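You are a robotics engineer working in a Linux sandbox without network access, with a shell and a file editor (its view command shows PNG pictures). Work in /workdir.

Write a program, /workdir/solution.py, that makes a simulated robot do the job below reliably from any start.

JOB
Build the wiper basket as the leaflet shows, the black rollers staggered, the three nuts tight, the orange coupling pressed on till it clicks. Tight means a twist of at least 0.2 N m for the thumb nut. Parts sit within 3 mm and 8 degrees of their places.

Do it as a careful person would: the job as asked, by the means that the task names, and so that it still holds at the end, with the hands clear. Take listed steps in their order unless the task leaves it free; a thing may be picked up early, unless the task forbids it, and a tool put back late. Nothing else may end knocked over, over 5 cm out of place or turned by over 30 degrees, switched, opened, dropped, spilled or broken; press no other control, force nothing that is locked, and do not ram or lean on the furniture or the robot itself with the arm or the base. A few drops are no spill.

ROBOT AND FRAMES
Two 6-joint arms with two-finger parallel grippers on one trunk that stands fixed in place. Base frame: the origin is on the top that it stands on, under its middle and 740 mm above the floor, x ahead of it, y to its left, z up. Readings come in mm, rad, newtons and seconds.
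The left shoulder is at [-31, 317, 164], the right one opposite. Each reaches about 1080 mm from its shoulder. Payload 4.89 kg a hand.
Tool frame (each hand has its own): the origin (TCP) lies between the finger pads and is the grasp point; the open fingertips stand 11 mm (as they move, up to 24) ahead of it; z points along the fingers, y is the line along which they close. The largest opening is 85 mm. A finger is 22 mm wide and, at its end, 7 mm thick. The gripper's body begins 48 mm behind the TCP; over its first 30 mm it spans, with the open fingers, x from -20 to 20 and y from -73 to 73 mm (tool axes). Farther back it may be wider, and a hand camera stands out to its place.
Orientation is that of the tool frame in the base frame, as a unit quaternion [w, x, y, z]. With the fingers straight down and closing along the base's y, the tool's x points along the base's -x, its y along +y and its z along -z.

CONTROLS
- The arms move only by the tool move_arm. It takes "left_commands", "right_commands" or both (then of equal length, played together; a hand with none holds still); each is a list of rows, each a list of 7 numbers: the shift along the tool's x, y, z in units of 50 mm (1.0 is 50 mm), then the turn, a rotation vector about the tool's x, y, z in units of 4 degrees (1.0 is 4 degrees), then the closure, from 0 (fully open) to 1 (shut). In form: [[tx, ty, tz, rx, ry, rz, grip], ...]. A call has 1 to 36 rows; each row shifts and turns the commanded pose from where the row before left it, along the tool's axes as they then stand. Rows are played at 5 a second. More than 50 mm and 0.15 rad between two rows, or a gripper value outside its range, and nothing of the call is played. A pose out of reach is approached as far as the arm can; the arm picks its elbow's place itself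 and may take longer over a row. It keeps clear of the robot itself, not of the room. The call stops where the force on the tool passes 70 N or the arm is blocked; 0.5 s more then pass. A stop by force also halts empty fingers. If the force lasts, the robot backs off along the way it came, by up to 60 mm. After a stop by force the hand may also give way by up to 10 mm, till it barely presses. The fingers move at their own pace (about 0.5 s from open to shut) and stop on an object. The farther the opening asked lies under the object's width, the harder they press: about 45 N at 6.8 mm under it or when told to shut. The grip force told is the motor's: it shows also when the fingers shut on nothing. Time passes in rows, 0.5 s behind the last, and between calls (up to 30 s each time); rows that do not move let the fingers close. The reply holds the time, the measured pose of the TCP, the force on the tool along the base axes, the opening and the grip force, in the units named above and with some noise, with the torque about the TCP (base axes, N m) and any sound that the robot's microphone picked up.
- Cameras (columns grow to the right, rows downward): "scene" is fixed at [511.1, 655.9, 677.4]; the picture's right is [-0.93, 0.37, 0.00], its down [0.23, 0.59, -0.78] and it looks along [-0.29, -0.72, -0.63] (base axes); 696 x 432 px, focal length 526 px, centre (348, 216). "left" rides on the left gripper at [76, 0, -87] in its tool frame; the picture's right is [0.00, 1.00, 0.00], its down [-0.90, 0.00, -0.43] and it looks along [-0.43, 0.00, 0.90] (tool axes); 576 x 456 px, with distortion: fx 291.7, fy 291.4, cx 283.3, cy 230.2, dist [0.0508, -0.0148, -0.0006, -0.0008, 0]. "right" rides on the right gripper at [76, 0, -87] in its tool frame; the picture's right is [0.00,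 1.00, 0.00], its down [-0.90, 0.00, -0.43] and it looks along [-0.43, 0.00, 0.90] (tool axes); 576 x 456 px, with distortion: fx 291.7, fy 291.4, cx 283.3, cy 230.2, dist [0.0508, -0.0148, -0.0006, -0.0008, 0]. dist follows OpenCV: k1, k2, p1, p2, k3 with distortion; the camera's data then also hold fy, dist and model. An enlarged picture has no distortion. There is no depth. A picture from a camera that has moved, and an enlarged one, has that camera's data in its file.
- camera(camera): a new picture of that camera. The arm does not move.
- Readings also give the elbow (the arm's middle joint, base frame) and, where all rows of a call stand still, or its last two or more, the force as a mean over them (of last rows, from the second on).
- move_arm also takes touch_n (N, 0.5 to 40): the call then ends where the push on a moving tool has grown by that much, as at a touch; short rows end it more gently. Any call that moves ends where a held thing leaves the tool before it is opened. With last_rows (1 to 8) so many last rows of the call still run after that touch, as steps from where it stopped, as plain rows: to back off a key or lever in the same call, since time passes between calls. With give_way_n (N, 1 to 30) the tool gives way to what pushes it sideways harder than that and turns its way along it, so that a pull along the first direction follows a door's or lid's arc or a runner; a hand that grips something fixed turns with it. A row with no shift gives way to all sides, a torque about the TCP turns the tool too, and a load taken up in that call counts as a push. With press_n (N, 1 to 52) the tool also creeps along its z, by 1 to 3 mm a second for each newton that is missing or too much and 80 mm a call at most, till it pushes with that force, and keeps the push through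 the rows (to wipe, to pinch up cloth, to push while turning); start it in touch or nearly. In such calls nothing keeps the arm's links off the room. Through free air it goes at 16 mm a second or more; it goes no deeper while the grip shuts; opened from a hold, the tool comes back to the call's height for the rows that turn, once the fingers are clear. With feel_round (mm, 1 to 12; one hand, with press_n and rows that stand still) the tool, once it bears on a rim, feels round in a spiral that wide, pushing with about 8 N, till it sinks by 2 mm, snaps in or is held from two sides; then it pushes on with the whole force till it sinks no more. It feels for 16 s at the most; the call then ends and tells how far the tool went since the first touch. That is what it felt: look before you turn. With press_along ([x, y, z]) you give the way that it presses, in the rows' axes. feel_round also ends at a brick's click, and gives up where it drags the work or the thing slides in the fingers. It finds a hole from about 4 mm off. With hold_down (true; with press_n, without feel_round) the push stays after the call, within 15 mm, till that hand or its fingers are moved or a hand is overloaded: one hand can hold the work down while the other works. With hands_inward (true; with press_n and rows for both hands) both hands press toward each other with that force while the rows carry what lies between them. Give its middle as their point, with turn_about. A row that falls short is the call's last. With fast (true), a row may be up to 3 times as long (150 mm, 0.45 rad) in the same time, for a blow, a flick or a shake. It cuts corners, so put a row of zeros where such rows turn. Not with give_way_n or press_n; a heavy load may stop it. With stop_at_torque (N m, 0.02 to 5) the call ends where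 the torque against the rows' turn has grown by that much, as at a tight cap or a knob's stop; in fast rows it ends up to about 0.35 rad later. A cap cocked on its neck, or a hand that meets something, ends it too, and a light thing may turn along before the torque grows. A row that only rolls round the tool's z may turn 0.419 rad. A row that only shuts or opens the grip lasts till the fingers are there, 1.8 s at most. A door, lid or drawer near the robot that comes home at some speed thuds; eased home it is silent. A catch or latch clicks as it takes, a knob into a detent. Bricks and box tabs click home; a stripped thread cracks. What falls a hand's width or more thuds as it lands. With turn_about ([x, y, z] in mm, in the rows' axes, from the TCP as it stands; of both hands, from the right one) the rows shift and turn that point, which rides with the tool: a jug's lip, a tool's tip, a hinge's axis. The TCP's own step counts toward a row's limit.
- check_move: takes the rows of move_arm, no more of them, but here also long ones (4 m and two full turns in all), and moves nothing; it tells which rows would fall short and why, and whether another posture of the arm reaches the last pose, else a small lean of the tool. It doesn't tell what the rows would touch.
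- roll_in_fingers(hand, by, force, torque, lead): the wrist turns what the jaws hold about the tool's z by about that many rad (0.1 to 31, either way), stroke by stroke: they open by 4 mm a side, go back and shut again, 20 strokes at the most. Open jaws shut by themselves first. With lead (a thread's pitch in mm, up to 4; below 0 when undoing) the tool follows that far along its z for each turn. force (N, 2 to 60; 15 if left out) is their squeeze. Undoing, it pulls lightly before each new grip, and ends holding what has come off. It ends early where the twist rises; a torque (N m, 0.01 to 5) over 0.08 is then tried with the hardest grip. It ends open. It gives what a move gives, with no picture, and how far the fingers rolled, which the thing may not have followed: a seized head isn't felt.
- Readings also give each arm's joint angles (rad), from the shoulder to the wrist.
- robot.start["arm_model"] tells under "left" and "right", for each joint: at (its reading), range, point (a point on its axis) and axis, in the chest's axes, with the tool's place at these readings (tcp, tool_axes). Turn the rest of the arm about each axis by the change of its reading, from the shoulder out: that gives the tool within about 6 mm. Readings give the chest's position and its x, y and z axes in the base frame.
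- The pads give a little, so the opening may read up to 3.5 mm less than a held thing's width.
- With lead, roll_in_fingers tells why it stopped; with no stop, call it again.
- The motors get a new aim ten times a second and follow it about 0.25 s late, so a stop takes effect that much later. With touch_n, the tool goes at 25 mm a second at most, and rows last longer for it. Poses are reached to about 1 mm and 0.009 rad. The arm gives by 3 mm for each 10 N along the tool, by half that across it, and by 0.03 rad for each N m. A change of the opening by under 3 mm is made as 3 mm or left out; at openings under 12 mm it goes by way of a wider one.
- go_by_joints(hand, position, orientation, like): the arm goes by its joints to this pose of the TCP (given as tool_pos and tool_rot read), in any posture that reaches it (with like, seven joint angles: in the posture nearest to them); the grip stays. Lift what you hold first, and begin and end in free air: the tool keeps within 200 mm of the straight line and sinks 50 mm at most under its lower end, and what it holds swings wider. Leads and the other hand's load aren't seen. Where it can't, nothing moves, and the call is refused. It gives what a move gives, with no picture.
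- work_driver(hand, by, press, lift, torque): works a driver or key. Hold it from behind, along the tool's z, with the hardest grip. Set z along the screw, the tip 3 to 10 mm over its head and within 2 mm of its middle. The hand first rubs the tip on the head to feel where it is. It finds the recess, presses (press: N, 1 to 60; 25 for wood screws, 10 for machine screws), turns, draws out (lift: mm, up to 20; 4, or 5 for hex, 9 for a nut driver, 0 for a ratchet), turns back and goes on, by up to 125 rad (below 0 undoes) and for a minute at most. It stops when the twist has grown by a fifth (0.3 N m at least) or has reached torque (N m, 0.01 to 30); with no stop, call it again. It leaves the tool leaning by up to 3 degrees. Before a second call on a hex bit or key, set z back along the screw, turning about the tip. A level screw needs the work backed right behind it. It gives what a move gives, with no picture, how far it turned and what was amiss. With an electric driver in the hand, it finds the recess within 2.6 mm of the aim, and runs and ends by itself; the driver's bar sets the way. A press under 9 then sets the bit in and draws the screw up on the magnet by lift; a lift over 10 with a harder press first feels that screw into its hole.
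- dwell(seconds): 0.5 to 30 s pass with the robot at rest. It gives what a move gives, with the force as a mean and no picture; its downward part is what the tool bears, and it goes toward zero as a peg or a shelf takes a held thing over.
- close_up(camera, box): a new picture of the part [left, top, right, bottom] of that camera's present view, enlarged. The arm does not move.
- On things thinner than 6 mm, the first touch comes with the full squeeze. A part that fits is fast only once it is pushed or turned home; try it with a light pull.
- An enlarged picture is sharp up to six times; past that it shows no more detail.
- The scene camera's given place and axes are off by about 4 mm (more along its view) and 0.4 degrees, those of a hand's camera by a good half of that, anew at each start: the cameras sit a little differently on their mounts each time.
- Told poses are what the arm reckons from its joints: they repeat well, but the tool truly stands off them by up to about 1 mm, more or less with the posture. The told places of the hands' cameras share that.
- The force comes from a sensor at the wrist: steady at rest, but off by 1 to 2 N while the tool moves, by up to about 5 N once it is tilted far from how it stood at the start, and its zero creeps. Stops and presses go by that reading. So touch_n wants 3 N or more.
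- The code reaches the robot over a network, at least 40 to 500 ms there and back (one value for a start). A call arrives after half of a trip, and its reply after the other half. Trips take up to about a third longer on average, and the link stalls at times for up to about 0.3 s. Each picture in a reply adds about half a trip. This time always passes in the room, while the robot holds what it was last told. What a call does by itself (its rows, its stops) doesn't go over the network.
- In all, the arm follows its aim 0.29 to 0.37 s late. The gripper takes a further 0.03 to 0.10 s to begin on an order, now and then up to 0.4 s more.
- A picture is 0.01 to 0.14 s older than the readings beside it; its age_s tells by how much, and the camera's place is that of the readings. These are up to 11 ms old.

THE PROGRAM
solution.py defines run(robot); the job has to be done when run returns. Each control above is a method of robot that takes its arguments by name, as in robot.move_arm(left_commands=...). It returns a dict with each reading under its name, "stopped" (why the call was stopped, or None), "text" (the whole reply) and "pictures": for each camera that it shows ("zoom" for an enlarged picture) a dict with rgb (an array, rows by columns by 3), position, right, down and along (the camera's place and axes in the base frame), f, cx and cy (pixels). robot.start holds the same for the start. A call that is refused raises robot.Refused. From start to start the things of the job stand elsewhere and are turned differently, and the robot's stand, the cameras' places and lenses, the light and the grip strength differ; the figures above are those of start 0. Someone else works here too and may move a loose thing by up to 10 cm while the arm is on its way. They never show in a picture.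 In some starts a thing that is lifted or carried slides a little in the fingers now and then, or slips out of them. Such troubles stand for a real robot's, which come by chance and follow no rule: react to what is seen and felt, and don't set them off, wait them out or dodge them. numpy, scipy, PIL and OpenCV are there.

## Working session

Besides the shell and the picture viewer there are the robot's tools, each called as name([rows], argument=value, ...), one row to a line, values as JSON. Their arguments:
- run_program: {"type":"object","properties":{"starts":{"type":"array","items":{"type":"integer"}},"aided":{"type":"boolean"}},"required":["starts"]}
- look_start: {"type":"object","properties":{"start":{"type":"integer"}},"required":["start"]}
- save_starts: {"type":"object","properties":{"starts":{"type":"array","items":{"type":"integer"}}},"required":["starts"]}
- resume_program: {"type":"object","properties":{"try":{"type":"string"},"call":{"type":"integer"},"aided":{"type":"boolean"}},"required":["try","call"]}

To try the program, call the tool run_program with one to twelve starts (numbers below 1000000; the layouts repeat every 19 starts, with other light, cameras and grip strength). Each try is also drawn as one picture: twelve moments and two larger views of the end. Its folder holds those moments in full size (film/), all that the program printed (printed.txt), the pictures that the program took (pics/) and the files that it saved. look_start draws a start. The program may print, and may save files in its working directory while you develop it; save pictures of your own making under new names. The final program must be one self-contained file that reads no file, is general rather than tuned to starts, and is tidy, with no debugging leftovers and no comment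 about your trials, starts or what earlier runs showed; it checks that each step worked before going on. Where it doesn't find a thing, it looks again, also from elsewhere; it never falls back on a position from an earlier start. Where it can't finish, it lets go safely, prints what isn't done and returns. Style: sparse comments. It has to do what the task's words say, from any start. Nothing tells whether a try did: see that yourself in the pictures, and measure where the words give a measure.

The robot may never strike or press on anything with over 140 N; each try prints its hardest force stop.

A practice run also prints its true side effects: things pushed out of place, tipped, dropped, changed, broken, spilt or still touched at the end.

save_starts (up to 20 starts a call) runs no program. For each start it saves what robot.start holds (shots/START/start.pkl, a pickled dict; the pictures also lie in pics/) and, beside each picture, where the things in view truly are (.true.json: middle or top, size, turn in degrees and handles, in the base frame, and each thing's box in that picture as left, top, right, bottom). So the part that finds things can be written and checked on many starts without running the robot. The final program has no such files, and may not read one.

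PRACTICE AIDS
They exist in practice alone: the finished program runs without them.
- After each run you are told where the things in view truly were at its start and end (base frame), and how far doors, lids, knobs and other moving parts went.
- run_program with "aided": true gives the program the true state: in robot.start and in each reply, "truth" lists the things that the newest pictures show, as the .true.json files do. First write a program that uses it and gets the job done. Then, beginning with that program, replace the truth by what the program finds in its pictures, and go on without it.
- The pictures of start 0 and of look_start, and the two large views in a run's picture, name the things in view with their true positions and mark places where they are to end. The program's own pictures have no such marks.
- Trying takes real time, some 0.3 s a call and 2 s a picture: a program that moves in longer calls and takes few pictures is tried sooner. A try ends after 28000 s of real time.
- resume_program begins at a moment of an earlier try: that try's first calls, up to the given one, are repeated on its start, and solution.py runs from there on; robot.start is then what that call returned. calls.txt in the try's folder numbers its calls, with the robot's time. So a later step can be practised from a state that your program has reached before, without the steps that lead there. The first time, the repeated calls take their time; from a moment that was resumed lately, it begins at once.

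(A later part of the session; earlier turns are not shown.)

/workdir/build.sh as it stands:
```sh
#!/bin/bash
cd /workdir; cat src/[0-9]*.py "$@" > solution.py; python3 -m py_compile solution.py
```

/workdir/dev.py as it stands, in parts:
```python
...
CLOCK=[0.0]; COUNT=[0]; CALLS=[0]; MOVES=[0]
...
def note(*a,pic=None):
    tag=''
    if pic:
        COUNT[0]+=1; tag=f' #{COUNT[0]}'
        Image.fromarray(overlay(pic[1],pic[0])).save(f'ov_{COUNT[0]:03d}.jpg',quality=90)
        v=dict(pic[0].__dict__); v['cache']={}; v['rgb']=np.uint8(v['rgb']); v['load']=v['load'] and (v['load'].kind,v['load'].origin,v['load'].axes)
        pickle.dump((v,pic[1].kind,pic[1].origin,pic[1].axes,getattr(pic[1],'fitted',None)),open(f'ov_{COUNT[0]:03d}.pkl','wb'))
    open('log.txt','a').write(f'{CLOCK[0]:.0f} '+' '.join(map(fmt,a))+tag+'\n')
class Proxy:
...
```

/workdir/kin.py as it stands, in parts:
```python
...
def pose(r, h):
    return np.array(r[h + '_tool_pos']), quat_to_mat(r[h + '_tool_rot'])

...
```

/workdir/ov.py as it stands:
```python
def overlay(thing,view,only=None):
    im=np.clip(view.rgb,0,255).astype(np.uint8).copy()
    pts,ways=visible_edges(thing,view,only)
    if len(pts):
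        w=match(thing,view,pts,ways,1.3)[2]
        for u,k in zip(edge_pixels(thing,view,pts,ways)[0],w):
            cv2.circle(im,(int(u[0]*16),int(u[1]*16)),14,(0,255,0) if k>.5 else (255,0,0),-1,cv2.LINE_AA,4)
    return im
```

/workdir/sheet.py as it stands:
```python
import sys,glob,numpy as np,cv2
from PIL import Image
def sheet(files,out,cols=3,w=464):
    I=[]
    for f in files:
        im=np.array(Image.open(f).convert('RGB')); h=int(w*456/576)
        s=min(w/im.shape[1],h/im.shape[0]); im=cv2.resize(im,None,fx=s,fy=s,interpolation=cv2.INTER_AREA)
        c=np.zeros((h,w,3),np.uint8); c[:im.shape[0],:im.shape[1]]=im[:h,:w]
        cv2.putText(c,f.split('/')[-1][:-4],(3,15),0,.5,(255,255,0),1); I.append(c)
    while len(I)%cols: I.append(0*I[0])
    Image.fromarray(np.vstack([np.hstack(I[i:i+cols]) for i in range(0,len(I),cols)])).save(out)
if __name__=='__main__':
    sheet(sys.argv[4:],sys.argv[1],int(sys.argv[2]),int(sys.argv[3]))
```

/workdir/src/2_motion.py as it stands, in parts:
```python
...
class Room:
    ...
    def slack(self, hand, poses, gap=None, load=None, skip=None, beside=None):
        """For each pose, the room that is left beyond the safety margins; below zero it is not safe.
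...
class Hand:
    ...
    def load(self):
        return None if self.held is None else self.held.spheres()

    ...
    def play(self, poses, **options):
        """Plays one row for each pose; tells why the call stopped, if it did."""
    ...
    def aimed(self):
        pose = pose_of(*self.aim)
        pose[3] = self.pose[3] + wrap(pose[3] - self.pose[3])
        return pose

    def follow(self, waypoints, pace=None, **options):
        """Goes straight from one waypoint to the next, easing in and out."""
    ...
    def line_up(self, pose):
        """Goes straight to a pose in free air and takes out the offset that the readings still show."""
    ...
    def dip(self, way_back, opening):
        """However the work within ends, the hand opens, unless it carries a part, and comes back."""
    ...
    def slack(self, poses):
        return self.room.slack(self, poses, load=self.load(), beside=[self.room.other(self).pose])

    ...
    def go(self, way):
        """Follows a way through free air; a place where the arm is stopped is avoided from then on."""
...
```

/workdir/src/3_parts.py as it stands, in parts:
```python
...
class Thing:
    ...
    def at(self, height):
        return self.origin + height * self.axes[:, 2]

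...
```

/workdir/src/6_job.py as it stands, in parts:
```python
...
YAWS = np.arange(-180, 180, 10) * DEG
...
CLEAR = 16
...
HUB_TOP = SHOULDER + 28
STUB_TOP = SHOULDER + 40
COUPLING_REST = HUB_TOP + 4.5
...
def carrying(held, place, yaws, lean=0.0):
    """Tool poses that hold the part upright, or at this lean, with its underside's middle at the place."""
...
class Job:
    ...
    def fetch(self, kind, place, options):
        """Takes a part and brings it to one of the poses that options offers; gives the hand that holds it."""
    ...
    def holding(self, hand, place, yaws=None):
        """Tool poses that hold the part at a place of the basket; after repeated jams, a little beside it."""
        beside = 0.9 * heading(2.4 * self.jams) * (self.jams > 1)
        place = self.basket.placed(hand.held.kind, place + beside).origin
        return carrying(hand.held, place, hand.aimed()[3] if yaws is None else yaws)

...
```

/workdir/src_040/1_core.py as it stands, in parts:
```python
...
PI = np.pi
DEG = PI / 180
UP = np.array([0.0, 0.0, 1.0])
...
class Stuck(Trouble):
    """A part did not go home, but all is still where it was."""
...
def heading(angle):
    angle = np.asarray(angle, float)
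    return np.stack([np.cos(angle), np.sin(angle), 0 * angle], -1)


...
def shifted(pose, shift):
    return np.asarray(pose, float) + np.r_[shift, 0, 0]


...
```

```bash
cd /workdir
ls runs/040_start215/pics | tail -50 | tr '\n' ' '; echo; tail -75 runs/040_start215/calls.txt | awk '{printf "%s:%s:%s ", $1,int($2),substr($4,1,5)}'; echo; cat runs/040_start215/printed.txt; cat $(ls runs/040_start215/pics/*.json | tail -1) | head -c 700
```

```text
439_zoom.json 439_zoom.png 448_zoom.json 448_zoom.png 453_zoom.json 453_zoom.png 460_zoom.json 460_zoom.png 504_zoom.json 504_zoom.png 509_zoom.json 509_zoom.png 516_zoom.json 516_zoom.png 517_zoom.json 517_zoom.png 525_zoom.json 525_zoom.png 526_zoom.json 526_zoom.png 533_zoom.json 533_zoom.png 534_zoom.json 534_zoom.png 541_zoom.json 541_zoom.png 550_zoom.json 550_zoom.png 560_zoom.json 560_zoom.png 561_zoom.json 561_zoom.png 568_zoom.json 568_zoom.png 569_zoom.json 569_zoom.png 577_zoom.json 577_zoom.png 585_zoom.json 585_zoom.png 591_zoom.json 591_zoom.png 592_zoom.json 592_zoom.png 599_zoom.json 599_zoom.png 601_zoom.json 601_zoom.png 614_zoom.json 614_zoom.png 
482:1200:move_ 483:1200:close 484:1204:move_ 485:1206:move_ 486:1207:move_ 487:1209:move_ 488:1211:move_ 489:1218:move_ 490:1219:move_ 491:1223:move_ 492:1223:close 493:1225:move_ 494:1226:move_ 495:1227:move_ 496:1229:move_ 497:1230:move_ 498:1233:move_ 499:1234:move_ 500:1236:move_ 501:1240:move_ 502:1241:close 503:1241:close 504:1245:move_ 505:1246:move_ 506:1250:move_ 507:1252:move_ 508:1253:move_ 509:1255:move_ 510:1255:close 511:1255:close 512:1259:move_ 513:1260:move_ 514:1265:move_ 515:1266:move_ 516:1271:move_ 517:1275:move_ 518:1276:close 519:1279:move_ 520:1283:move_ 521:1284:move_ 522:1285:move_ 523:1287:move_ 524:1294:move_ 525:1298:move_ 526:1298:close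 527:1299:move_ 528:1302:move_ 529:1304:move_ 530:1306:move_ 531:1310:move_ 532:1310:close 533:1310:close 534:1314:move_ 535:1315:move_ 536:1321:move_ 537:1322:move_ 538:1324:move_ 539:1325:move_ 540:1325:close 541:1329:move_ 542:1329:close 543:1333:move_ 544:1335:move_ 545:1336:move_ 546:1340:move_ 547:1341:move_ 548:1343:move_ 549:1344:move_ 550:1346:move_ 551:1348:move_ 552:1349:move_ 553:1351:move_ 554:1351:close 555:1355:move_ 556:1359:move_ 
Trouble with "coupling on the hub": it does not sink onto the stub.
Trouble with "coupling on the hub": it does not sink onto the stub.
Trouble with "coupling on the hub": it does not sink onto the stub.
Trouble with "coupling on the hub": it does not sink onto the stub.
Trouble with "coupling on the hub": it does not sink onto the stub.
The wiper basket is built.
{"position": [140.0, 11.4, 326.8], "right": [0.1769, 0.9843, -0.0], "down": [0.8891, -0.1597, 0.429], "along": [0.4222, -0.076, -0.9033], "f": 724.6, "cx": 284.6, "cy": 301.0, "age_s": 0.077}
```

```bash
cd /workdir; P=runs/040_start215/pics; python3 sheet.py tmp.png 4 400 $P/516_zoom.png $P/517_zoom.png $P/525_zoom.png $P/526_zoom.png $P/533_zoom.png $P/534_zoom.png $P/560_zoom.png $P/561_zoom.png $P/568_zoom.png $P/569_zoom.png $P/591_zoom.png $P/592_zoom.png $P/599_zoom.png $P/601_zoom.png $P/614_zoom.png; python3 - <<'EOF'
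import json,numpy as np
for n in (516,525,533,560,568,591):
    j=json.load(open(f'/workdir/runs/040_start215/pics/{n}_zoom.json')); print(n,j['position'],j['along'],j['f'])
EOF
```

```text
516 [183.6, -9.3, 328.4] [0.0585, 0.0122, -0.9982] 1022.3
525 [198.7, -15.3, 326.6] [0.0024, -0.0092, -1.0] 1010.6
533 [197.7, -15.7, 326.4] [0.0026, -0.0077, -1.0] 1010.1
560 [121.7, 1.0, 289.7] [0.6065, -0.0034, -0.795] 967.0
568 [120.2, -0.2, 288.6] [0.6085, -0.0045, -0.7936] 964.6
591 [119.8, 18.4, 288.1] [0.6121, -0.1154, -0.7823] 980.6
```

View /workdir/tmp.png

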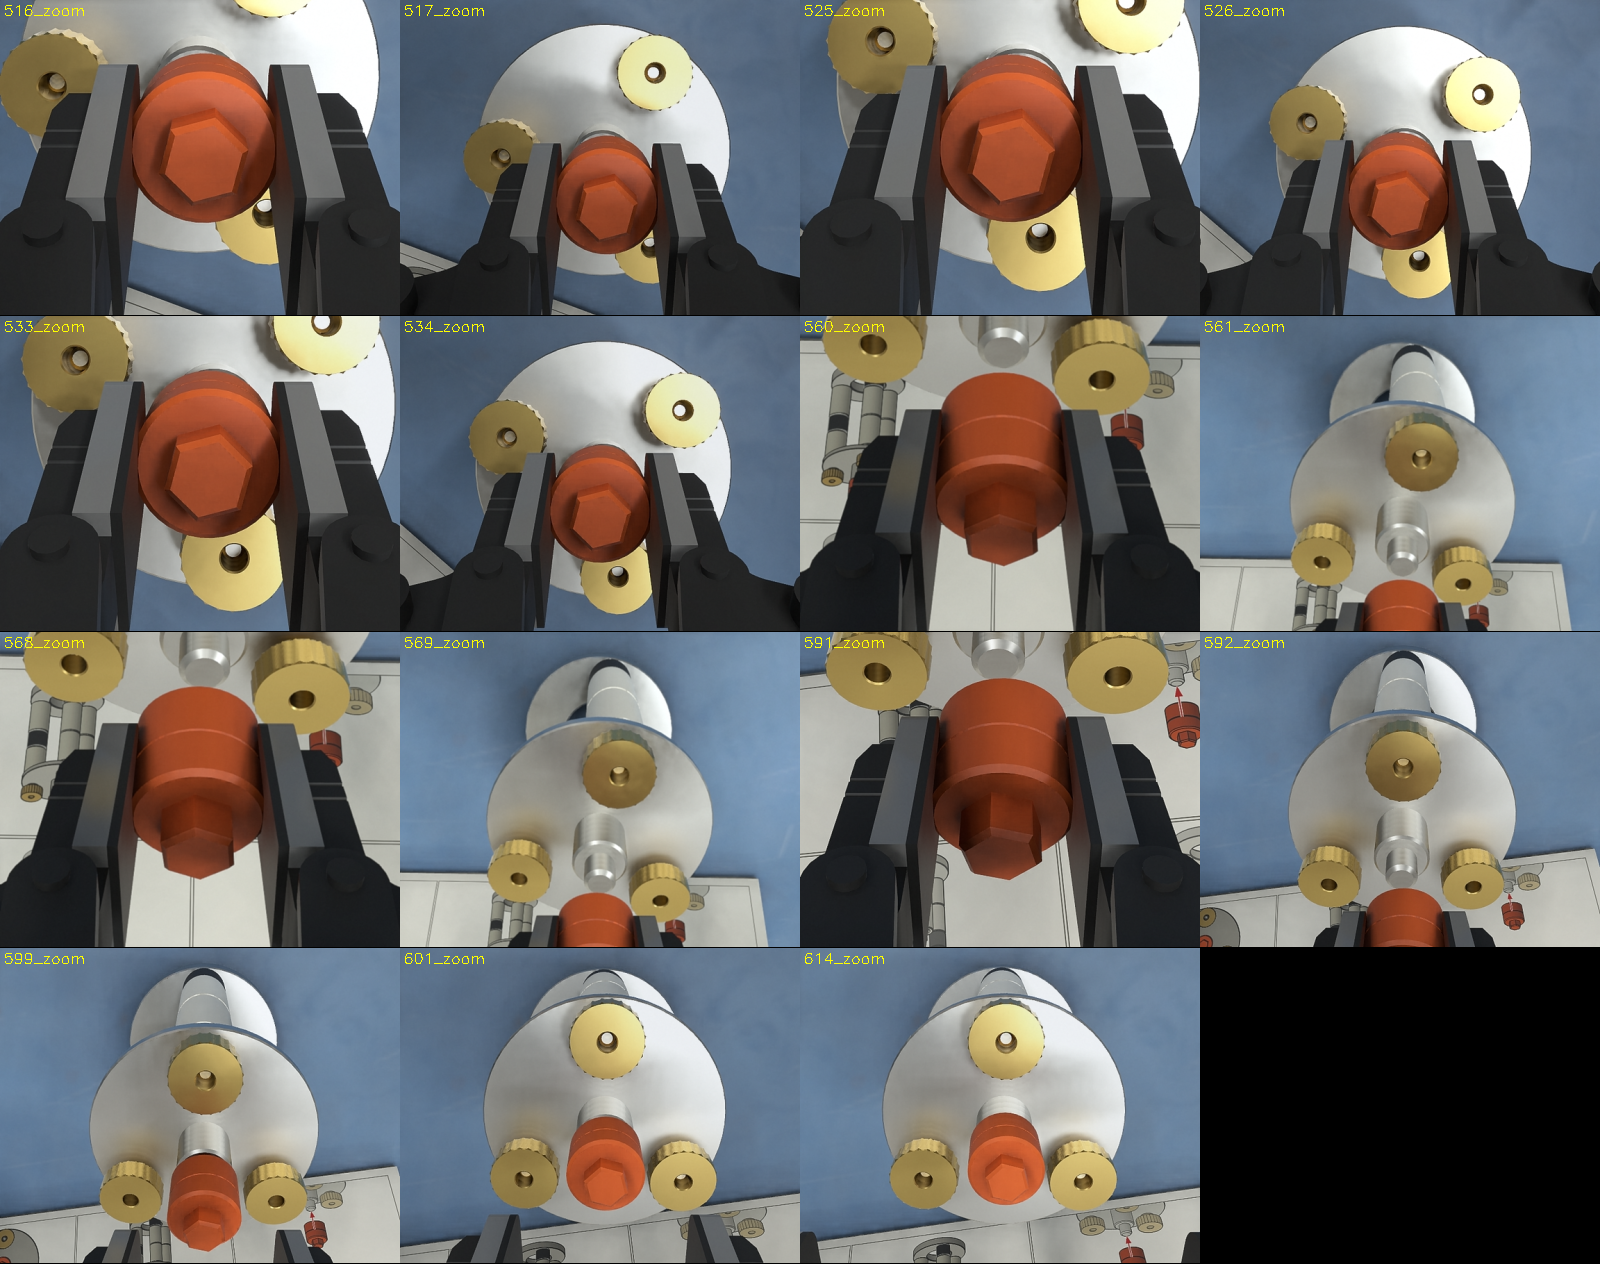

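```bash
cd /workdir; cat > exp.py <<'EOF'

START=int(os.getcwd().split('start')[-1]) if 'start' in os.getcwd() else 0
RNG=np.random.default_rng(START); LAST=[[]]; N=[0]; OUT=[]
print=lambda *a:None
_ga=Proxy.__getattr__
def ga(s,n):
    f=_ga(s,n)
    def g(**k):
        x=f(**k)
        if x.get('truth'): LAST[0]=x['truth']
        if 'heard' in x: note('   heard',x['heard'])
        return x
    return g
Proxy.__getattr__=ga
def tr():
    T={t['name']:t for t in LAST[0]}
    return [(T[k]['centre'],T[k].get('tilt')) if k in T else None for k in ('drive coupling','top plate')]
def checkpoint(job):
    if CLOCK[0]>520 or N[0]>=16: raise RuntimeError('time')
    if N[0] and not job.lost: job.tries=job.jams=0
def trial(self):
    def options(hand, held):
        above, down = (carrying(held, self.basket.at(z), YAWS) for z in (STUB_TOP + 20, HUB_TOP))
        return above, self.room.slack(hand, [above, down], 25 + CLEAR).min(0), 0
    hand = self.fetch('coupling', COUPLING_REST * UP, options)
    r=[0,1.4,0.7,1.4,0,2.1][N[0]%6]; o=r*heading(RNG.uniform(0,2*PI)); N[0]+=1
    top, entry, down = (shifted(self.holding(hand, z * UP),o) for z in (STUB_TOP + 20, STUB_TOP + 4, HUB_TOP - 2))
    with hand.dip([top], 25 + CLEAR):
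        hand.line_up(entry); f0=hand.force; e=hand.pose[:3]-entry[:3]
        hand.follow([down], pace=0.7, touch_n=10)
        d1=hand.pose[:3]-down[:3]; f1=hand.force-f0; t1=tr()
        here=hand.aimed(); here[:2]=down[:2]; along=[float(c) for c in -UP @ hand.axes]; mode=START%4; txt=''
        if mode==0: hand.play([hand.aimed()]*8,press_n=15,press_along=along)
        if mode==1:
            P=[shifted(self.holding(hand,(HUB_TOP-2+d1[2])*UP,here[3]+a*DEG),o) for a in (0,0,0,3,6,9,6,3,0,-3,-6,-9,-6,-3,0,0,0)]
            hand.play(P,press_n=12,press_along=along)
        if mode==2:
            P=[here]*3+[shifted(here,1.3*heading(a)) for a in np.arange(13)*PI/6]+[here]*3
            hand.play(P,press_n=12,press_along=along)
        if mode==3:
            hand.play([hand.aimed()]*4,press_n=13,press_along=along,feel_round=3); txt=str(hand.reply['stopped'])[:200]
        d2=hand.pose[:3]-down[:3]; f2=hand.force-f0; t2=tr()
        hand.go([top]); f3=hand.force-f0
        OUT.append(dict(o=o,e=e,d1=d1,f1=f1,t1=t1,d2=d2,f2=f2,t2=t2,f3=f3,t3=tr(),pose=here,txt=txt,name=hand.name)); pickle.dump(OUT,open('out.pkl','wb'))
        note('TRIAL',r,d1,d2,f2,f3,txt)
        raise Stuck('ok')
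_init=Job.__init__
def init(s,r):
    _init(s,r); s.todo=[s.todo[9],('trial',trial)]
Job.__init__=init
EOF
./build.sh dev.py exp.py
```

```text
(no output)
```

run_program(starts=[215,219,212,50,61,56,55,6,10,1,4,9], aided=true)

```text
start 215: the program ran to its end; ended at 523 s after 171 calls; force stops 0; side effects: wb coupling is still touched; picture: runs/041_start215/film.png
truly, at the start (base frame, mm): wiper frame middle [217.0, -1.0, 73.0], turned -93.0 degrees; short roller middle [-12.0, 124.0, 13.0], turned -89.0 degrees; long roller middle [261.0, 193.0, 23.0], turned -125.0 degrees; long roller middle [98.0, 73.0, 23.0], turned -61.0 degrees; long roller middle [189.0, 87.0, 23.0], turned -90.0 degrees; short roller middle [161.0, 170.0, 13.0], turned -64.0 degrees; long roller middle [268.0, 294.0, 23.0], turned -83.0 degrees; long roller middle [139.0, 219.0, 23.0], turned -95.0 degrees; long roller middle [226.0, 132.0, 23.0], turned -92.0 degrees; short roller middle [112.0, 155.0, 13.0], turned -76.0 degrees; top plate middle [231.0, -156.0, 20.0], turned -103.0 degrees; thumb nut middle [100.0, -43.0, 8.0], turned -61.0 degrees; thumb nut middle [76.0, -257.0, 8.0], turned -66.0 degrees; thumb nut middle [10.0, -194.0, 8.0], turned -128.0 degrees; drive coupling middle [182.0, -267.0, 16.0], turned -85.0 degrees; leaflet middle [436.0, -70.0, 133.0], turned -91.0 degrees
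truly, at the end (base frame, mm): wiper frame middle [218.0, 1.0, 73.0], turned -95.0 degrees; short roller middle [-12.0, 124.0, 13.0], turned -89.0 degrees; long roller middle [261.0, 193.0, 23.0], turned -125.0 degrees; long roller middle [98.0, 73.0, 23.0], turned -61.0 degrees; long roller middle [189.0, 87.0, 23.0], turned -90.0 degrees; short roller middle [161.0, 170.0, 13.0], turned -64.0 degrees; long roller middle [268.0, 294.0, 23.0], turned -83.0 degrees; long roller middle [139.0, 219.0, 23.0], turned -95.0 degrees; long roller middle [226.0, 132.0, 23.0], turned -92.0 degrees; short roller middle [112.0, 155.0, 13.0], turned -76.0 degrees; top plate middle [218.0, 2.0, 151.0], turned -95.0 degrees; thumb nut middle [100.0, -43.0, 8.0], turned -61.0 degrees; thumb nut middle [76.0, -257.0, 8.0], turned -66.0 degrees; thumb nut middle [10.0, -194.0, 8.0], turned -128.0 degrees; drive coupling middle [218.0, 3.0, 206.0], turned -87.0 degrees; leaflet middle [436.0, -70.0, 133.0], turned -91.0 degrees

start 219: the program ran to its end; ended at 538 s after 176 calls; force stops 0; side effects: wb coupling is still touched; picture: runs/041_start219/film.png
truly, at the start (base frame, mm): wiper frame middle [164.0, -7.0, 73.0], turned 70.0 degrees; short roller middle [209.0, -293.0, 13.0], turned 79.0 degrees; long roller middle [64.0, -158.0, 23.0], turned 68.0 degrees; long roller middle [113.0, -181.0, 23.0], turned 75.0 degrees; long roller middle [124.0, -125.0, 23.0], turned 108.0 degrees; short roller middle [219.0, -211.0, 13.0], turned 98.0 degrees; long roller middle [340.0, -152.0, 23.0], turned 112.0 degrees; long roller middle [336.0, -88.0, 23.0], turned 79.0 degrees; long roller middle [287.0, 16.0, 23.0], turned 66.0 degrees; short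 roller middle [289.0, -162.0, 13.0], turned 74.0 degrees; top plate middle [83.0, 182.0, 20.0], turned 57.0 degrees; thumb nut middle [262.0, 103.0, 8.0], turned 93.0 degrees; thumb nut middle [342.0, 206.0, 8.0], turned 104.0 degrees; thumb nut middle [230.0, 225.0, 8.0], turned 54.0 degrees; drive coupling middle [218.0, 361.0, 16.0], turned 81.0 degrees
truly, at the end (base frame, mm): wiper frame middle [161.0, -9.0, 73.0], turned 72.0 degrees; short roller middle [209.0, -293.0, 13.0], turned 79.0 degrees; long roller middle [64.0, -158.0, 23.0], turned 68.0 degrees; long roller middle [113.0, -181.0, 23.0], turned 75.0 degrees; long roller middle [124.0, -125.0, 23.0], turned 108.0 degrees; short roller middle [219.0, -211.0, 13.0], turned 98.0 degrees; long roller middle [340.0, -152.0, 23.0], turned 112.0 degrees; long roller middle [336.0, -88.0, 23.0], turned 79.0 degrees; long roller middle [287.0, 16.0, 23.0], turned 66.0 degrees; short roller middle [289.0, -162.0, 13.0], turned 74.0 degrees; top plate middle [161.0, -9.0, 151.0], turned 72.0 degrees; thumb nut middle [262.0, 103.0, 8.0], turned 93.0 degrees; thumb nut middle [342.0, 206.0, 8.0], turned 104.0 degrees; thumb nut middle [230.0, 225.0, 8.0], turned 54.0 degrees; drive coupling middle [163.0, -8.0, 207.0], turned 86.0 degrees; leaflet middle [-160.0, 21.0, 133.0], turned 89.0 degrees

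start 212: the program ran to its end; ended at 417 s after 207 calls; force stops 0; side effects: wb coupling is still touched; picture: runs/041_start212/film.png
truly, at the start (base frame, mm): wiper frame middle [132.0, 94.0, 73.0], turned 119.0 degrees; short roller middle [155.0, -198.0, 13.0], turned 113.0 degrees; long roller middle [-19.0, -221.0, 23.0], turned 77.0 degrees; long roller middle [60.0, -159.0, 23.0], turned 119.0 degrees; long roller middle [106.0, -54.0, 23.0], turned 109.0 degrees; short roller middle [221.0, -167.0, 13.0], turned 73.0 degrees; long roller middle [106.0, -234.0, 23.0], turned 100.0 degrees; long roller middle [132.0, -114.0, 23.0], turned 87.0 degrees; long roller middle [273.0, 59.0, 23.0], turned 61.0 degrees; short roller middle [263.0, -56.0, 13.0], turned 100.0 degrees; top plate middle [82.0, 257.0, 20.0], turned 76.0 degrees; thumb nut middle [274.0, 150.0, 8.0], turned 99.0 degrees; thumb nut middle [249.0, 240.0, 8.0], turned 59.0 degrees; thumb nut middle [303.0, 286.0, 8.0], turned 124.0 degrees
truly, at the end (base frame, mm): wiper frame middle [132.0, 94.0, 73.0], turned 119.0 degrees; short roller middle [155.0, -198.0, 13.0], turned 113.0 degrees; long roller middle [-19.0, -221.0, 23.0], turned 77.0 degrees; long roller middle [60.0, -159.0, 23.0], turned 119.0 degrees; long roller middle [106.0, -54.0, 23.0], turned 109.0 degrees; short roller middle [221.0, -167.0, 13.0], turned 73.0 degrees; long roller middle [106.0, -234.0, 23.0], turned 100.0 degrees; long roller middle [132.0, -114.0, 23.0], turned 87.0 degrees; long roller middle [273.0, 59.0, 23.0], turned 61.0 degrees; short roller middle [263.0, -56.0, 13.0], turned 100.0 degrees; top plate middle [132.0, 94.0, 151.0], turned 119.0 degrees;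 thumb nut middle [274.0, 150.0, 8.0], turned 99.0 degrees; thumb nut middle [249.0, 240.0, 8.0], turned 59.0 degrees; thumb nut middle [303.0, 286.0, 8.0], turned 124.0 degrees; drive coupling middle [133.0, 93.0, 206.0], turned 69.0 degrees; leaflet middle [-203.0, 28.0, 133.0], turned 90.0 degrees

start 50: the program ran to its end; ended at 495 s after 227 calls; force stops 0; side effects: wb coupling is still touched; picture: runs/041_start50/film.png
truly, at the start (base frame, mm): wiper frame middle [194.0, 29.0, 73.0], turned -123.0 degrees; short roller middle [60.0, 289.0, 13.0], turned -109.0 degrees; long roller middle [297.0, 108.0, 23.0], turned -100.0 degrees; long roller middle [191.0, 149.0, 23.0], turned -61.0 degrees; short roller middle [8.0, 171.0, 13.0], turned -129.0 degrees; long roller middle [182.0, 243.0, 23.0], turned -109.0 degrees; long roller middle [234.0, 204.0, 23.0], turned -56.0 degrees; long roller middle [35.0, 85.0, 23.0], turned -125.0 degrees; short roller middle [129.0, 237.0, 13.0], turned -66.0 degrees; top plate middle [248.0, -165.0, 20.0], turned -94.0 degrees; thumb nut middle [89.0, -47.0, 8.0], turned -60.0 degrees; thumb nut middle [77.0, -148.0, 8.0], turned -66.0 degrees; thumb nut middle [115.0, -299.0, 8.0], turned -123.0 degrees; drive coupling middle [271.0, -259.0, 16.0], turned -81.0 degrees; leaflet middle [454.0, 12.0, 133.0], turned -83.0 degrees
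truly, at the end (base frame, mm): wiper frame middle [194.0, 29.0, 73.0], turned -123.0 degrees; short roller middle [60.0, 289.0, 13.0], turned -109.0 degrees; long roller middle [258.0, 336.0, 23.0], turned -85.0 degrees; long roller middle [297.0, 108.0, 23.0], turned -100.0 degrees; long roller middle [191.0, 149.0, 23.0], turned -61.0 degrees; short roller middle [8.0, 171.0, 13.0], turned -129.0 degrees; long roller middle [182.0, 243.0, 23.0], turned -109.0 degrees; long roller middle [234.0, 204.0, 23.0], turned -56.0 degrees; long roller middle [35.0, 85.0, 23.0], turned -125.0 degrees; short roller middle [129.0, 237.0, 13.0], turned -66.0 degrees; top plate middle [194.0, 29.0, 151.0], turned -123.0 degrees; thumb nut middle [89.0, -47.0, 8.0], turned -60.0 degrees; thumb nut middle [77.0, -148.0, 8.0], turned -66.0 degrees; thumb nut middle [115.0, -299.0, 8.0], turned -123.0 degrees; drive coupling middle [195.0, 30.0, 206.0], turned -79.0 degrees; leaflet middle [454.0, 12.0, 133.0], turned -83.0 degrees

start 61: the program ran to its end; ended at 420 s after 159 calls; force stops 0; side effects: wb coupling is still touched; picture: runs/041_start61/film.png
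truly, at the start (base frame, mm): wiper frame middle [139.0, 19.0, 73.0], turned 69.0 degrees; short roller middle [272.0, -251.0, 13.0], turned 56.0 degrees; long roller middle [54.0, -194.0, 23.0], turned 84.0 degrees; long roller middle [131.0, -234.0, 23.0], turned 82.0 degrees; long roller middle [106.0, -161.0, 23.0], turned 63.0 degrees; short roller middle [301.0, -170.0, 13.0], turned 79.0 degrees; long roller middle [175.0, -299.0, 23.0], turned 103.0 degrees; long roller middle [97.0, -86.0, 23.0], turned 122.0 degrees; long roller middle [169.0, -153.0, 23.0], turned 125.0 degrees; short roller middle [327.0, -89.0, 13.0], turned 76.0 degrees; top plate middle [80.0, 205.0, 20.0], turned 62.0 degrees; thumb nut middle [304.0, 117.0, 8.0], turned 83.0 degrees; thumb nut middle [325.0, 220.0, 8.0], turned 53.0 degrees; thumb nut middle [220.0, 245.0, 8.0], turned 83.0 degrees; drive coupling middle [160.0, 338.0, 16.0], turned 121.0 degrees
truly, at the end (base frame, mm): wiper frame middle [139.0, 19.0, 73.0], turned 69.0 degrees; short roller middle [272.0, -251.0, 13.0], turned 56.0 degrees; long roller middle [54.0, -194.0, 23.0], turned 84.0 degrees; long roller middle [131.0, -234.0, 23.0], turned 82.0 degrees; long roller middle [106.0, -161.0, 23.0], turned 63.0 degrees; short roller middle [301.0, -170.0, 13.0], turned 79.0 degrees; long roller middle [175.0, -299.0, 23.0], turned 103.0 degrees; long roller middle [97.0, -86.0, 23.0], turned 122.0 degrees; long roller middle [169.0, -153.0, 23.0], turned 125.0 degrees; short roller middle [327.0, -89.0, 13.0], turned 76.0 degrees; top plate middle [300.0, -439.0, 290.0], turned 29.0 degrees; thumb nut middle [304.0, 117.0, 8.0], turned 83.0 degrees; thumb nut middle [325.0, 220.0, 8.0], turned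 53.0 degrees; thumb nut middle [220.0, 245.0, 8.0], turned 83.0 degrees; drive coupling middle [300.0, -440.0, 315.0], turned 79.0 degrees

start 56: the program ran to its end; ended at 412 s after 212 calls; force stops 0; side effects: wb coupling is still touched; picture: runs/041_start56/film.png
truly, at the start (base frame, mm): wiper frame middle [144.0, -2.0, 73.0], turned -82.0 degrees; short roller middle [3.0, 240.0, 13.0], turned -57.0 degrees; long roller middle [280.0, 274.0, 23.0], turned -97.0 degrees; long roller middle [190.0, 217.0, 23.0], turned -111.0 degrees; long roller middle [332.0, 41.0, 23.0], turned -91.0 degrees; short roller middle [-20.0, 171.0, 13.0], turned -104.0 degrees; long roller middle [251.0, 185.0, 23.0], turned -76.0 degrees; long roller middle [133.0, 228.0, 23.0], turned -88.0 degrees; long roller middle [240.0, 106.0, 23.0], turned -87.0 degrees; short roller middle [38.0, 90.0, 13.0], turned -67.0 degrees; top plate middle [300.0, -188.0, 20.0], turned -94.0 degrees; thumb nut middle [5.0, -129.0, 8.0], turned -105.0 degrees; thumb nut middle [136.0, -210.0, 8.0], turned -56.0 degrees; thumb nut middle [129.0, -282.0, 8.0], turned -70.0 degrees; drive coupling middle [236.0, -317.0, 16.0], turned -62.0 degrees; leaflet middle [489.0, -95.0, 133.0], turned -90.0 degrees
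truly, at the end (base frame, mm): wiper frame middle [143.0, -2.0, 73.0], turned -82.0 degrees; short roller middle [3.0, 240.0, 13.0], turned -57.0 degrees; long roller middle [280.0, 274.0, 23.0], turned -97.0 degrees; long roller middle [190.0, 217.0, 23.0], turned -111.0 degrees; long roller middle [332.0, 41.0, 23.0], turned -91.0 degrees; short roller middle [-20.0, 171.0, 13.0], turned -104.0 degrees; long roller middle [251.0, 185.0, 23.0], turned -76.0 degrees; long roller middle [133.0, 228.0, 23.0], turned -88.0 degrees; long roller middle [240.0, 106.0, 23.0], turned -87.0 degrees; short roller middle [38.0, 90.0, 13.0], turned -67.0 degrees; top plate middle [144.0, -3.0, 151.0], turned -82.0 degrees; thumb nut middle [5.0, -129.0, 8.0], turned -105.0 degrees; thumb nut middle [136.0, -210.0, 8.0], turned -56.0 degrees; thumb nut middle [129.0, -282.0, 8.0], turned -70.0 degrees; drive coupling middle [145.0, -3.0, 206.0], turned -56.0 degrees; leaflet middle [489.0, -95.0, 133.0], turned -90.0 degrees

start 55: the program ran to its end; ended at 546 s after 177 calls; force stops 0; side effects: wb coupling is still touched; picture: runs/041_start55/film.png
truly, at the start (base frame, mm): wiper frame middle [143.0, 37.0, 73.0], turned -65.0 degrees; long roller middle [265.0, 229.0, 23.0], turned -102.0 degrees; long roller middle [204.0, 235.0, 23.0], turned -96.0 degrees; long roller middle [182.0, 180.0, 23.0], turned -88.0 degrees; short roller middle [-12.0, 180.0, 13.0], turned -94.0 degrees; long roller middle [249.0, 312.0, 23.0], turned -53.0 degrees; long roller middle [251.0, 111.0, 23.0], turned -75.0 degrees; long roller middle [9.0, 127.0, 23.0], turned -90.0 degrees; short roller middle [67.0, 185.0, 13.0], turned -72.0 degrees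; top plate middle [210.0, -131.0, 20.0], turned -111.0 degrees; thumb nut middle [100.0, -136.0, 8.0], turned -103.0 degrees; thumb nut middle [5.0, -194.0, 8.0], turned -67.0 degrees; thumb nut middle [125.0, -260.0, 8.0], turned -54.0 degrees; drive coupling middle [244.0, -241.0, 16.0], turned -62.0 degrees; leaflet middle [436.0, 71.0, 133.0], turned -91.0 degrees
truly, at the end (base frame, mm): wiper frame middle [142.0, 36.0, 73.0], turned -64.0 degrees; short roller middle [194.0, 333.0, 13.0], turned -104.0 degrees; long roller middle [265.0, 229.0, 23.0], turned -102.0 degrees; long roller middle [204.0, 235.0, 23.0], turned -96.0 degrees; long roller middle [182.0, 180.0, 23.0], turned -88.0 degrees; short roller middle [-12.0, 180.0, 13.0], turned -94.0 degrees; long roller middle [249.0, 312.0, 23.0], turned -53.0 degrees; long roller middle [251.0, 111.0, 23.0], turned -75.0 degrees; long roller middle [9.0, 127.0, 23.0], turned -90.0 degrees; short roller middle [67.0, 185.0, 13.0], turned -72.0 degrees; top plate middle [142.0, 36.0, 151.0], turned -63.0 degrees; thumb nut middle [100.0, -136.0, 8.0], turned -103.0 degrees; thumb nut middle [5.0, -194.0, 8.0], turned -67.0 degrees; thumb nut middle [125.0, -260.0, 8.0], turned -54.0 degrees; drive coupling middle [141.0, 36.0, 205.0], turned -59.0 degrees; leaflet middle [436.0, 71.0, 133.0], turned -91.0 degrees

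start 6: the program ran to its end; ended at 438 s after 203 calls; force stops 0; side effects: wb coupling is still touched; picture: runs/041_start6/film.png
truly, at the start (base frame, mm): wiper frame middle [217.0, -1.0, 73.0], turned -93.0 degrees; short roller middle [-12.0, 124.0, 13.0], turned -89.0 degrees; long roller middle [261.0, 193.0, 23.0], turned -125.0 degrees; long roller middle [98.0, 73.0, 23.0], turned -61.0 degrees; long roller middle [189.0, 87.0, 23.0], turned -90.0 degrees; short roller middle [161.0, 170.0, 13.0], turned -64.0 degrees; long roller middle [268.0, 294.0, 23.0], turned -83.0 degrees; long roller middle [139.0, 219.0, 23.0], turned -95.0 degrees; long roller middle [226.0, 132.0, 23.0], turned -92.0 degrees; short roller middle [112.0, 155.0, 13.0], turned -76.0 degrees; top plate middle [231.0, -156.0, 20.0], turned -103.0 degrees; thumb nut middle [100.0, -43.0, 8.0], turned -61.0 degrees; thumb nut middle [76.0, -257.0, 8.0], turned -66.0 degrees; thumb nut middle [10.0, -194.0, 8.0], turned -128.0 degrees; drive coupling middle [182.0, -267.0, 16.0], turned -85.0 degrees; leaflet middle [436.0, -70.0, 133.0], turned -91.0 degrees
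truly, at the end (base frame, mm): wiper frame middle [218.0, -1.0, 73.0], turned -93.0 degrees; short roller middle [-12.0, 124.0, 13.0], turned -89.0 degrees; long roller middle [261.0, 193.0, 23.0], turned -125.0 degrees; long roller middle [98.0, 73.0, 23.0], turned -61.0 degrees; long roller middle [189.0, 87.0, 23.0], turned -90.0 degrees; short roller middle [161.0, 170.0, 13.0], turned -64.0 degrees; long roller middle [268.0, 294.0, 23.0], turned -83.0 degrees; long roller middle [139.0, 219.0, 23.0], turned -95.0 degrees; long roller middle [226.0, 132.0, 23.0], turned -92.0 degrees; short roller middle [112.0, 155.0, 13.0], turned -76.0 degrees; top plate middle [218.0, -1.0, 151.0], turned -93.0 degrees; thumb nut middle [100.0, -43.0, 8.0], turned -61.0 degrees; thumb nut middle [76.0, -257.0, 8.0], turned -66.0 degrees; thumb nut middle [10.0, -194.0, 8.0], turned -128.0 degrees; drive coupling middle [218.0, -3.0, 206.0], turned -91.0 degrees; leaflet middle [436.0, -70.0, 133.0], turned -91.0 degrees

start 10: the program ran to its end; ended at 461 s after 209 calls; force stops 0; side effects: wb coupling is still touched; picture: runs/041_start10/film.png
truly, at the start (base frame, mm): wiper frame middle [164.0, -7.0, 73.0], turned 70.0 degrees; short roller middle [209.0, -293.0, 13.0], turned 79.0 degrees; long roller middle [64.0, -158.0, 23.0], turned 68.0 degrees; long roller middle [113.0, -181.0, 23.0], turned 75.0 degrees; long roller middle [124.0, -125.0, 23.0], turned 108.0 degrees; short roller middle [219.0, -211.0, 13.0], turned 98.0 degrees; long roller middle [340.0, -152.0, 23.0], turned 112.0 degrees; long roller middle [336.0, -88.0, 23.0], turned 79.0 degrees; long roller middle [287.0, 16.0, 23.0], turned 66.0 degrees;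 short roller middle [289.0, -162.0, 13.0], turned 74.0 degrees; top plate middle [83.0, 182.0, 20.0], turned 57.0 degrees; thumb nut middle [262.0, 103.0, 8.0], turned 93.0 degrees; thumb nut middle [342.0, 206.0, 8.0], turned 104.0 degrees; thumb nut middle [230.0, 225.0, 8.0], turned 54.0 degrees; drive coupling middle [218.0, 361.0, 16.0], turned 81.0 degrees
truly, at the end (base frame, mm): wiper frame middle [164.0, -7.0, 73.0], turned 70.0 degrees; short roller middle [209.0, -293.0, 13.0], turned 79.0 degrees; long roller middle [64.0, -158.0, 23.0], turned 68.0 degrees; long roller middle [113.0, -181.0, 23.0], turned 75.0 degrees; long roller middle [124.0, -125.0, 23.0], turned 108.0 degrees; short roller middle [219.0, -211.0, 13.0], turned 98.0 degrees; long roller middle [340.0, -152.0, 23.0], turned 112.0 degrees; long roller middle [336.0, -88.0, 23.0], turned 79.0 degrees; long roller middle [287.0, 16.0, 23.0], turned 66.0 degrees; short roller middle [289.0, -162.0, 13.0], turned 74.0 degrees; top plate middle [164.0, -8.0, 151.0], turned 70.0 degrees; thumb nut middle [262.0, 103.0, 8.0], turned 93.0 degrees; thumb nut middle [342.0, 206.0, 8.0], turned 104.0 degrees; thumb nut middle [230.0, 225.0, 8.0], turned 54.0 degrees; drive coupling middle [165.0, -8.0, 206.0], turned 86.0 degrees; leaflet middle [-160.0, 21.0, 133.0], turned 89.0 degrees

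start 1: the program ran to its end; ended at 409 s after 212 calls; force stops 0; side effects: wb coupling is still touched; picture: runs/041_start1/film.png
truly, at the start (base frame, mm): wiper frame middle [148.0, 20.0, 73.0], turned -88.0 degrees; short roller middle [150.0, 293.0, 13.0], turned -88.0 degrees; long roller middle [257.0, 234.0, 23.0], turned -97.0 degrees; long roller middle [304.0, 104.0, 23.0], turned -74.0 degrees; long roller middle [246.0, 44.0, 23.0], turned -82.0 degrees; short roller middle [-18.0, 160.0, 13.0], turned -92.0 degrees; long roller middle [14.0, 229.0, 23.0], turned -117.0 degrees; long roller middle [165.0, 218.0, 23.0], turned -86.0 degrees; long roller middle [40.0, 96.0, 23.0], turned -110.0 degrees; short roller middle [125.0, 132.0, 13.0], turned -92.0 degrees; top plate middle [249.0, -147.0, 20.0], turned -75.0 degrees; thumb nut middle [24.0, -89.0, 8.0], turned -109.0 degrees; thumb nut middle [4.0, -159.0, 8.0], turned -70.0 degrees; thumb nut middle [-16.0, -210.0, 8.0], turned -116.0 degrees; drive coupling middle [125.0, -160.0, 16.0], turned -117.0 degrees; leaflet middle [473.0, -106.0, 133.0], turned -92.0 degrees
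truly, at the end (base frame, mm): wiper frame middle [148.0, 20.0, 73.0], turned -88.0 degrees; short roller middle [150.0, 293.0, 13.0], turned -88.0 degrees; long roller middle [257.0, 234.0, 23.0], turned -97.0 degrees; long roller middle [304.0, 104.0, 23.0], turned -74.0 degrees; long roller middle [246.0, 44.0, 23.0], turned -82.0 degrees; short roller middle [-18.0, 160.0, 13.0], turned -92.0 degrees; long roller middle [14.0, 229.0, 23.0], turned -117.0 degrees; long roller middle [165.0, 218.0, 23.0], turned -86.0 degrees; long roller middle [40.0, 96.0, 23.0], turned -110.0 degrees; short roller middle [125.0, 132.0, 13.0], turned -92.0 degrees; top plate middle [148.0, 20.0, 151.0], turned -88.0 degrees; thumb nut middle [24.0, -89.0, 8.0], turned -109.0 degrees; thumb nut middle [4.0, -159.0, 8.0], turned -70.0 degrees; thumb nut middle [-16.0, -210.0, 8.0], turned -116.0 degrees; drive coupling middle [146.0, 21.0, 206.0], turned -117.0 degrees; leaflet middle [473.0, -106.0, 133.0], turned -92.0 degrees

start 4: the program ran to its end; ended at 482 s after 220 calls; force stops 0; side effects: wb coupling is still touched; picture: runs/041_start4/film.png
truly, at the start (base frame, mm): wiper frame middle [139.0, 19.0, 73.0], turned 69.0 degrees; short roller middle [272.0, -251.0, 13.0], turned 56.0 degrees; long roller middle [54.0, -194.0, 23.0], turned 84.0 degrees; long roller middle [131.0, -234.0, 23.0], turned 82.0 degrees; long roller middle [106.0, -161.0, 23.0], turned 63.0 degrees; short roller middle [301.0, -170.0, 13.0], turned 79.0 degrees; long roller middle [175.0, -299.0, 23.0], turned 103.0 degrees; long roller middle [97.0, -86.0, 23.0], turned 122.0 degrees; long roller middle [169.0, -153.0, 23.0], turned 125.0 degrees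; short roller middle [327.0, -89.0, 13.0], turned 76.0 degrees; top plate middle [80.0, 205.0, 20.0], turned 62.0 degrees; thumb nut middle [304.0, 117.0, 8.0], turned 83.0 degrees; thumb nut middle [325.0, 220.0, 8.0], turned 53.0 degrees; thumb nut middle [220.0, 245.0, 8.0], turned 83.0 degrees; drive coupling middle [160.0, 338.0, 16.0], turned 121.0 degrees
truly, at the end (base frame, mm): wiper frame middle [139.0, 19.0, 73.0], turned 69.0 degrees; short roller middle [272.0, -251.0, 13.0], turned 56.0 degrees; long roller middle [54.0, -194.0, 23.0], turned 84.0 degrees; long roller middle [131.0, -234.0, 23.0], turned 82.0 degrees; long roller middle [106.0, -161.0, 23.0], turned 63.0 degrees; short roller middle [301.0, -170.0, 13.0], turned 79.0 degrees; long roller middle [175.0, -299.0, 23.0], turned 103.0 degrees; long roller middle [97.0, -86.0, 23.0], turned 122.0 degrees; long roller middle [169.0, -153.0, 23.0], turned 125.0 degrees; short roller middle [327.0, -89.0, 13.0], turned 76.0 degrees; top plate middle [138.0, 20.0, 151.0], turned 69.0 degrees; thumb nut middle [304.0, 117.0, 8.0], turned 83.0 degrees; thumb nut middle [325.0, 220.0, 8.0], turned 53.0 degrees; thumb nut middle [220.0, 245.0, 8.0], turned 83.0 degrees; drive coupling middle [137.0, 21.0, 206.0], turned 113.0 degrees; leaflet middle [-165.0, 33.0, 133.0], turned 91.0 degrees

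start 9: the program ran to its end; ended at 496 s after 212 calls; force stops 0; side effects: wb coupling is still touched; picture: runs/041_start9/film.png
truly, at the start (base frame, mm): wiper frame middle [151.0, 7.0, 73.0], turned -85.0 degrees; long roller middle [270.0, 242.0, 23.0], turned -83.0 degrees; long roller middle [310.0, 133.0, 23.0], turned -90.0 degrees; long roller middle [252.0, 135.0, 23.0], turned -73.0 degrees; short roller middle [102.0, 231.0, 13.0], turned -127.0 degrees; long roller middle [105.0, 287.0, 23.0], turned -104.0 degrees; long roller middle [71.0, 125.0, 23.0], turned -108.0 degrees; long roller middle [238.0, 82.0, 23.0], turned -80.0 degrees; short roller middle [181.0, 137.0, 13.0], turned -97.0 degrees; top plate middle [279.0, -28.0, 20.0], turned -94.0 degrees; thumb nut middle [123.0, -129.0, 8.0], turned -106.0 degrees; thumb nut middle [45.0, -146.0, 8.0], turned -52.0 degrees; thumb nut middle [-4.0, -242.0, 8.0], turned -88.0 degrees; drive coupling middle [270.0, -139.0, 16.0], turned -52.0 degrees; leaflet middle [482.0, 49.0, 133.0], turned -84.0 degrees
truly, at the end (base frame, mm): wiper frame middle [151.0, 7.0, 73.0], turned -85.0 degrees; long roller middle [270.0, 242.0, 23.0], turned -83.0 degrees; long roller middle [310.0, 133.0, 23.0], turned -90.0 degrees; long roller middle [252.0, 135.0, 23.0], turned -73.0 degrees; short roller middle [102.0, 231.0, 13.0], turned -127.0 degrees; long roller middle [105.0, 287.0, 23.0], turned -104.0 degrees; long roller middle [71.0, 125.0, 23.0], turned -108.0 degrees; long roller middle [238.0, 82.0, 23.0], turned -80.0 degrees; short roller middle [181.0, 137.0, 13.0], turned -97.0 degrees; top plate middle [301.0, -441.0, 290.0], turned -111.0 degrees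; thumb nut middle [123.0, -129.0, 8.0], turned -106.0 degrees; thumb nut middle [45.0, -146.0, 8.0], turned -52.0 degrees; thumb nut middle [-4.0, -242.0, 8.0], turned -88.0 degrees; drive coupling middle [300.0, -441.0, 315.0], turned -75.0 degrees
```

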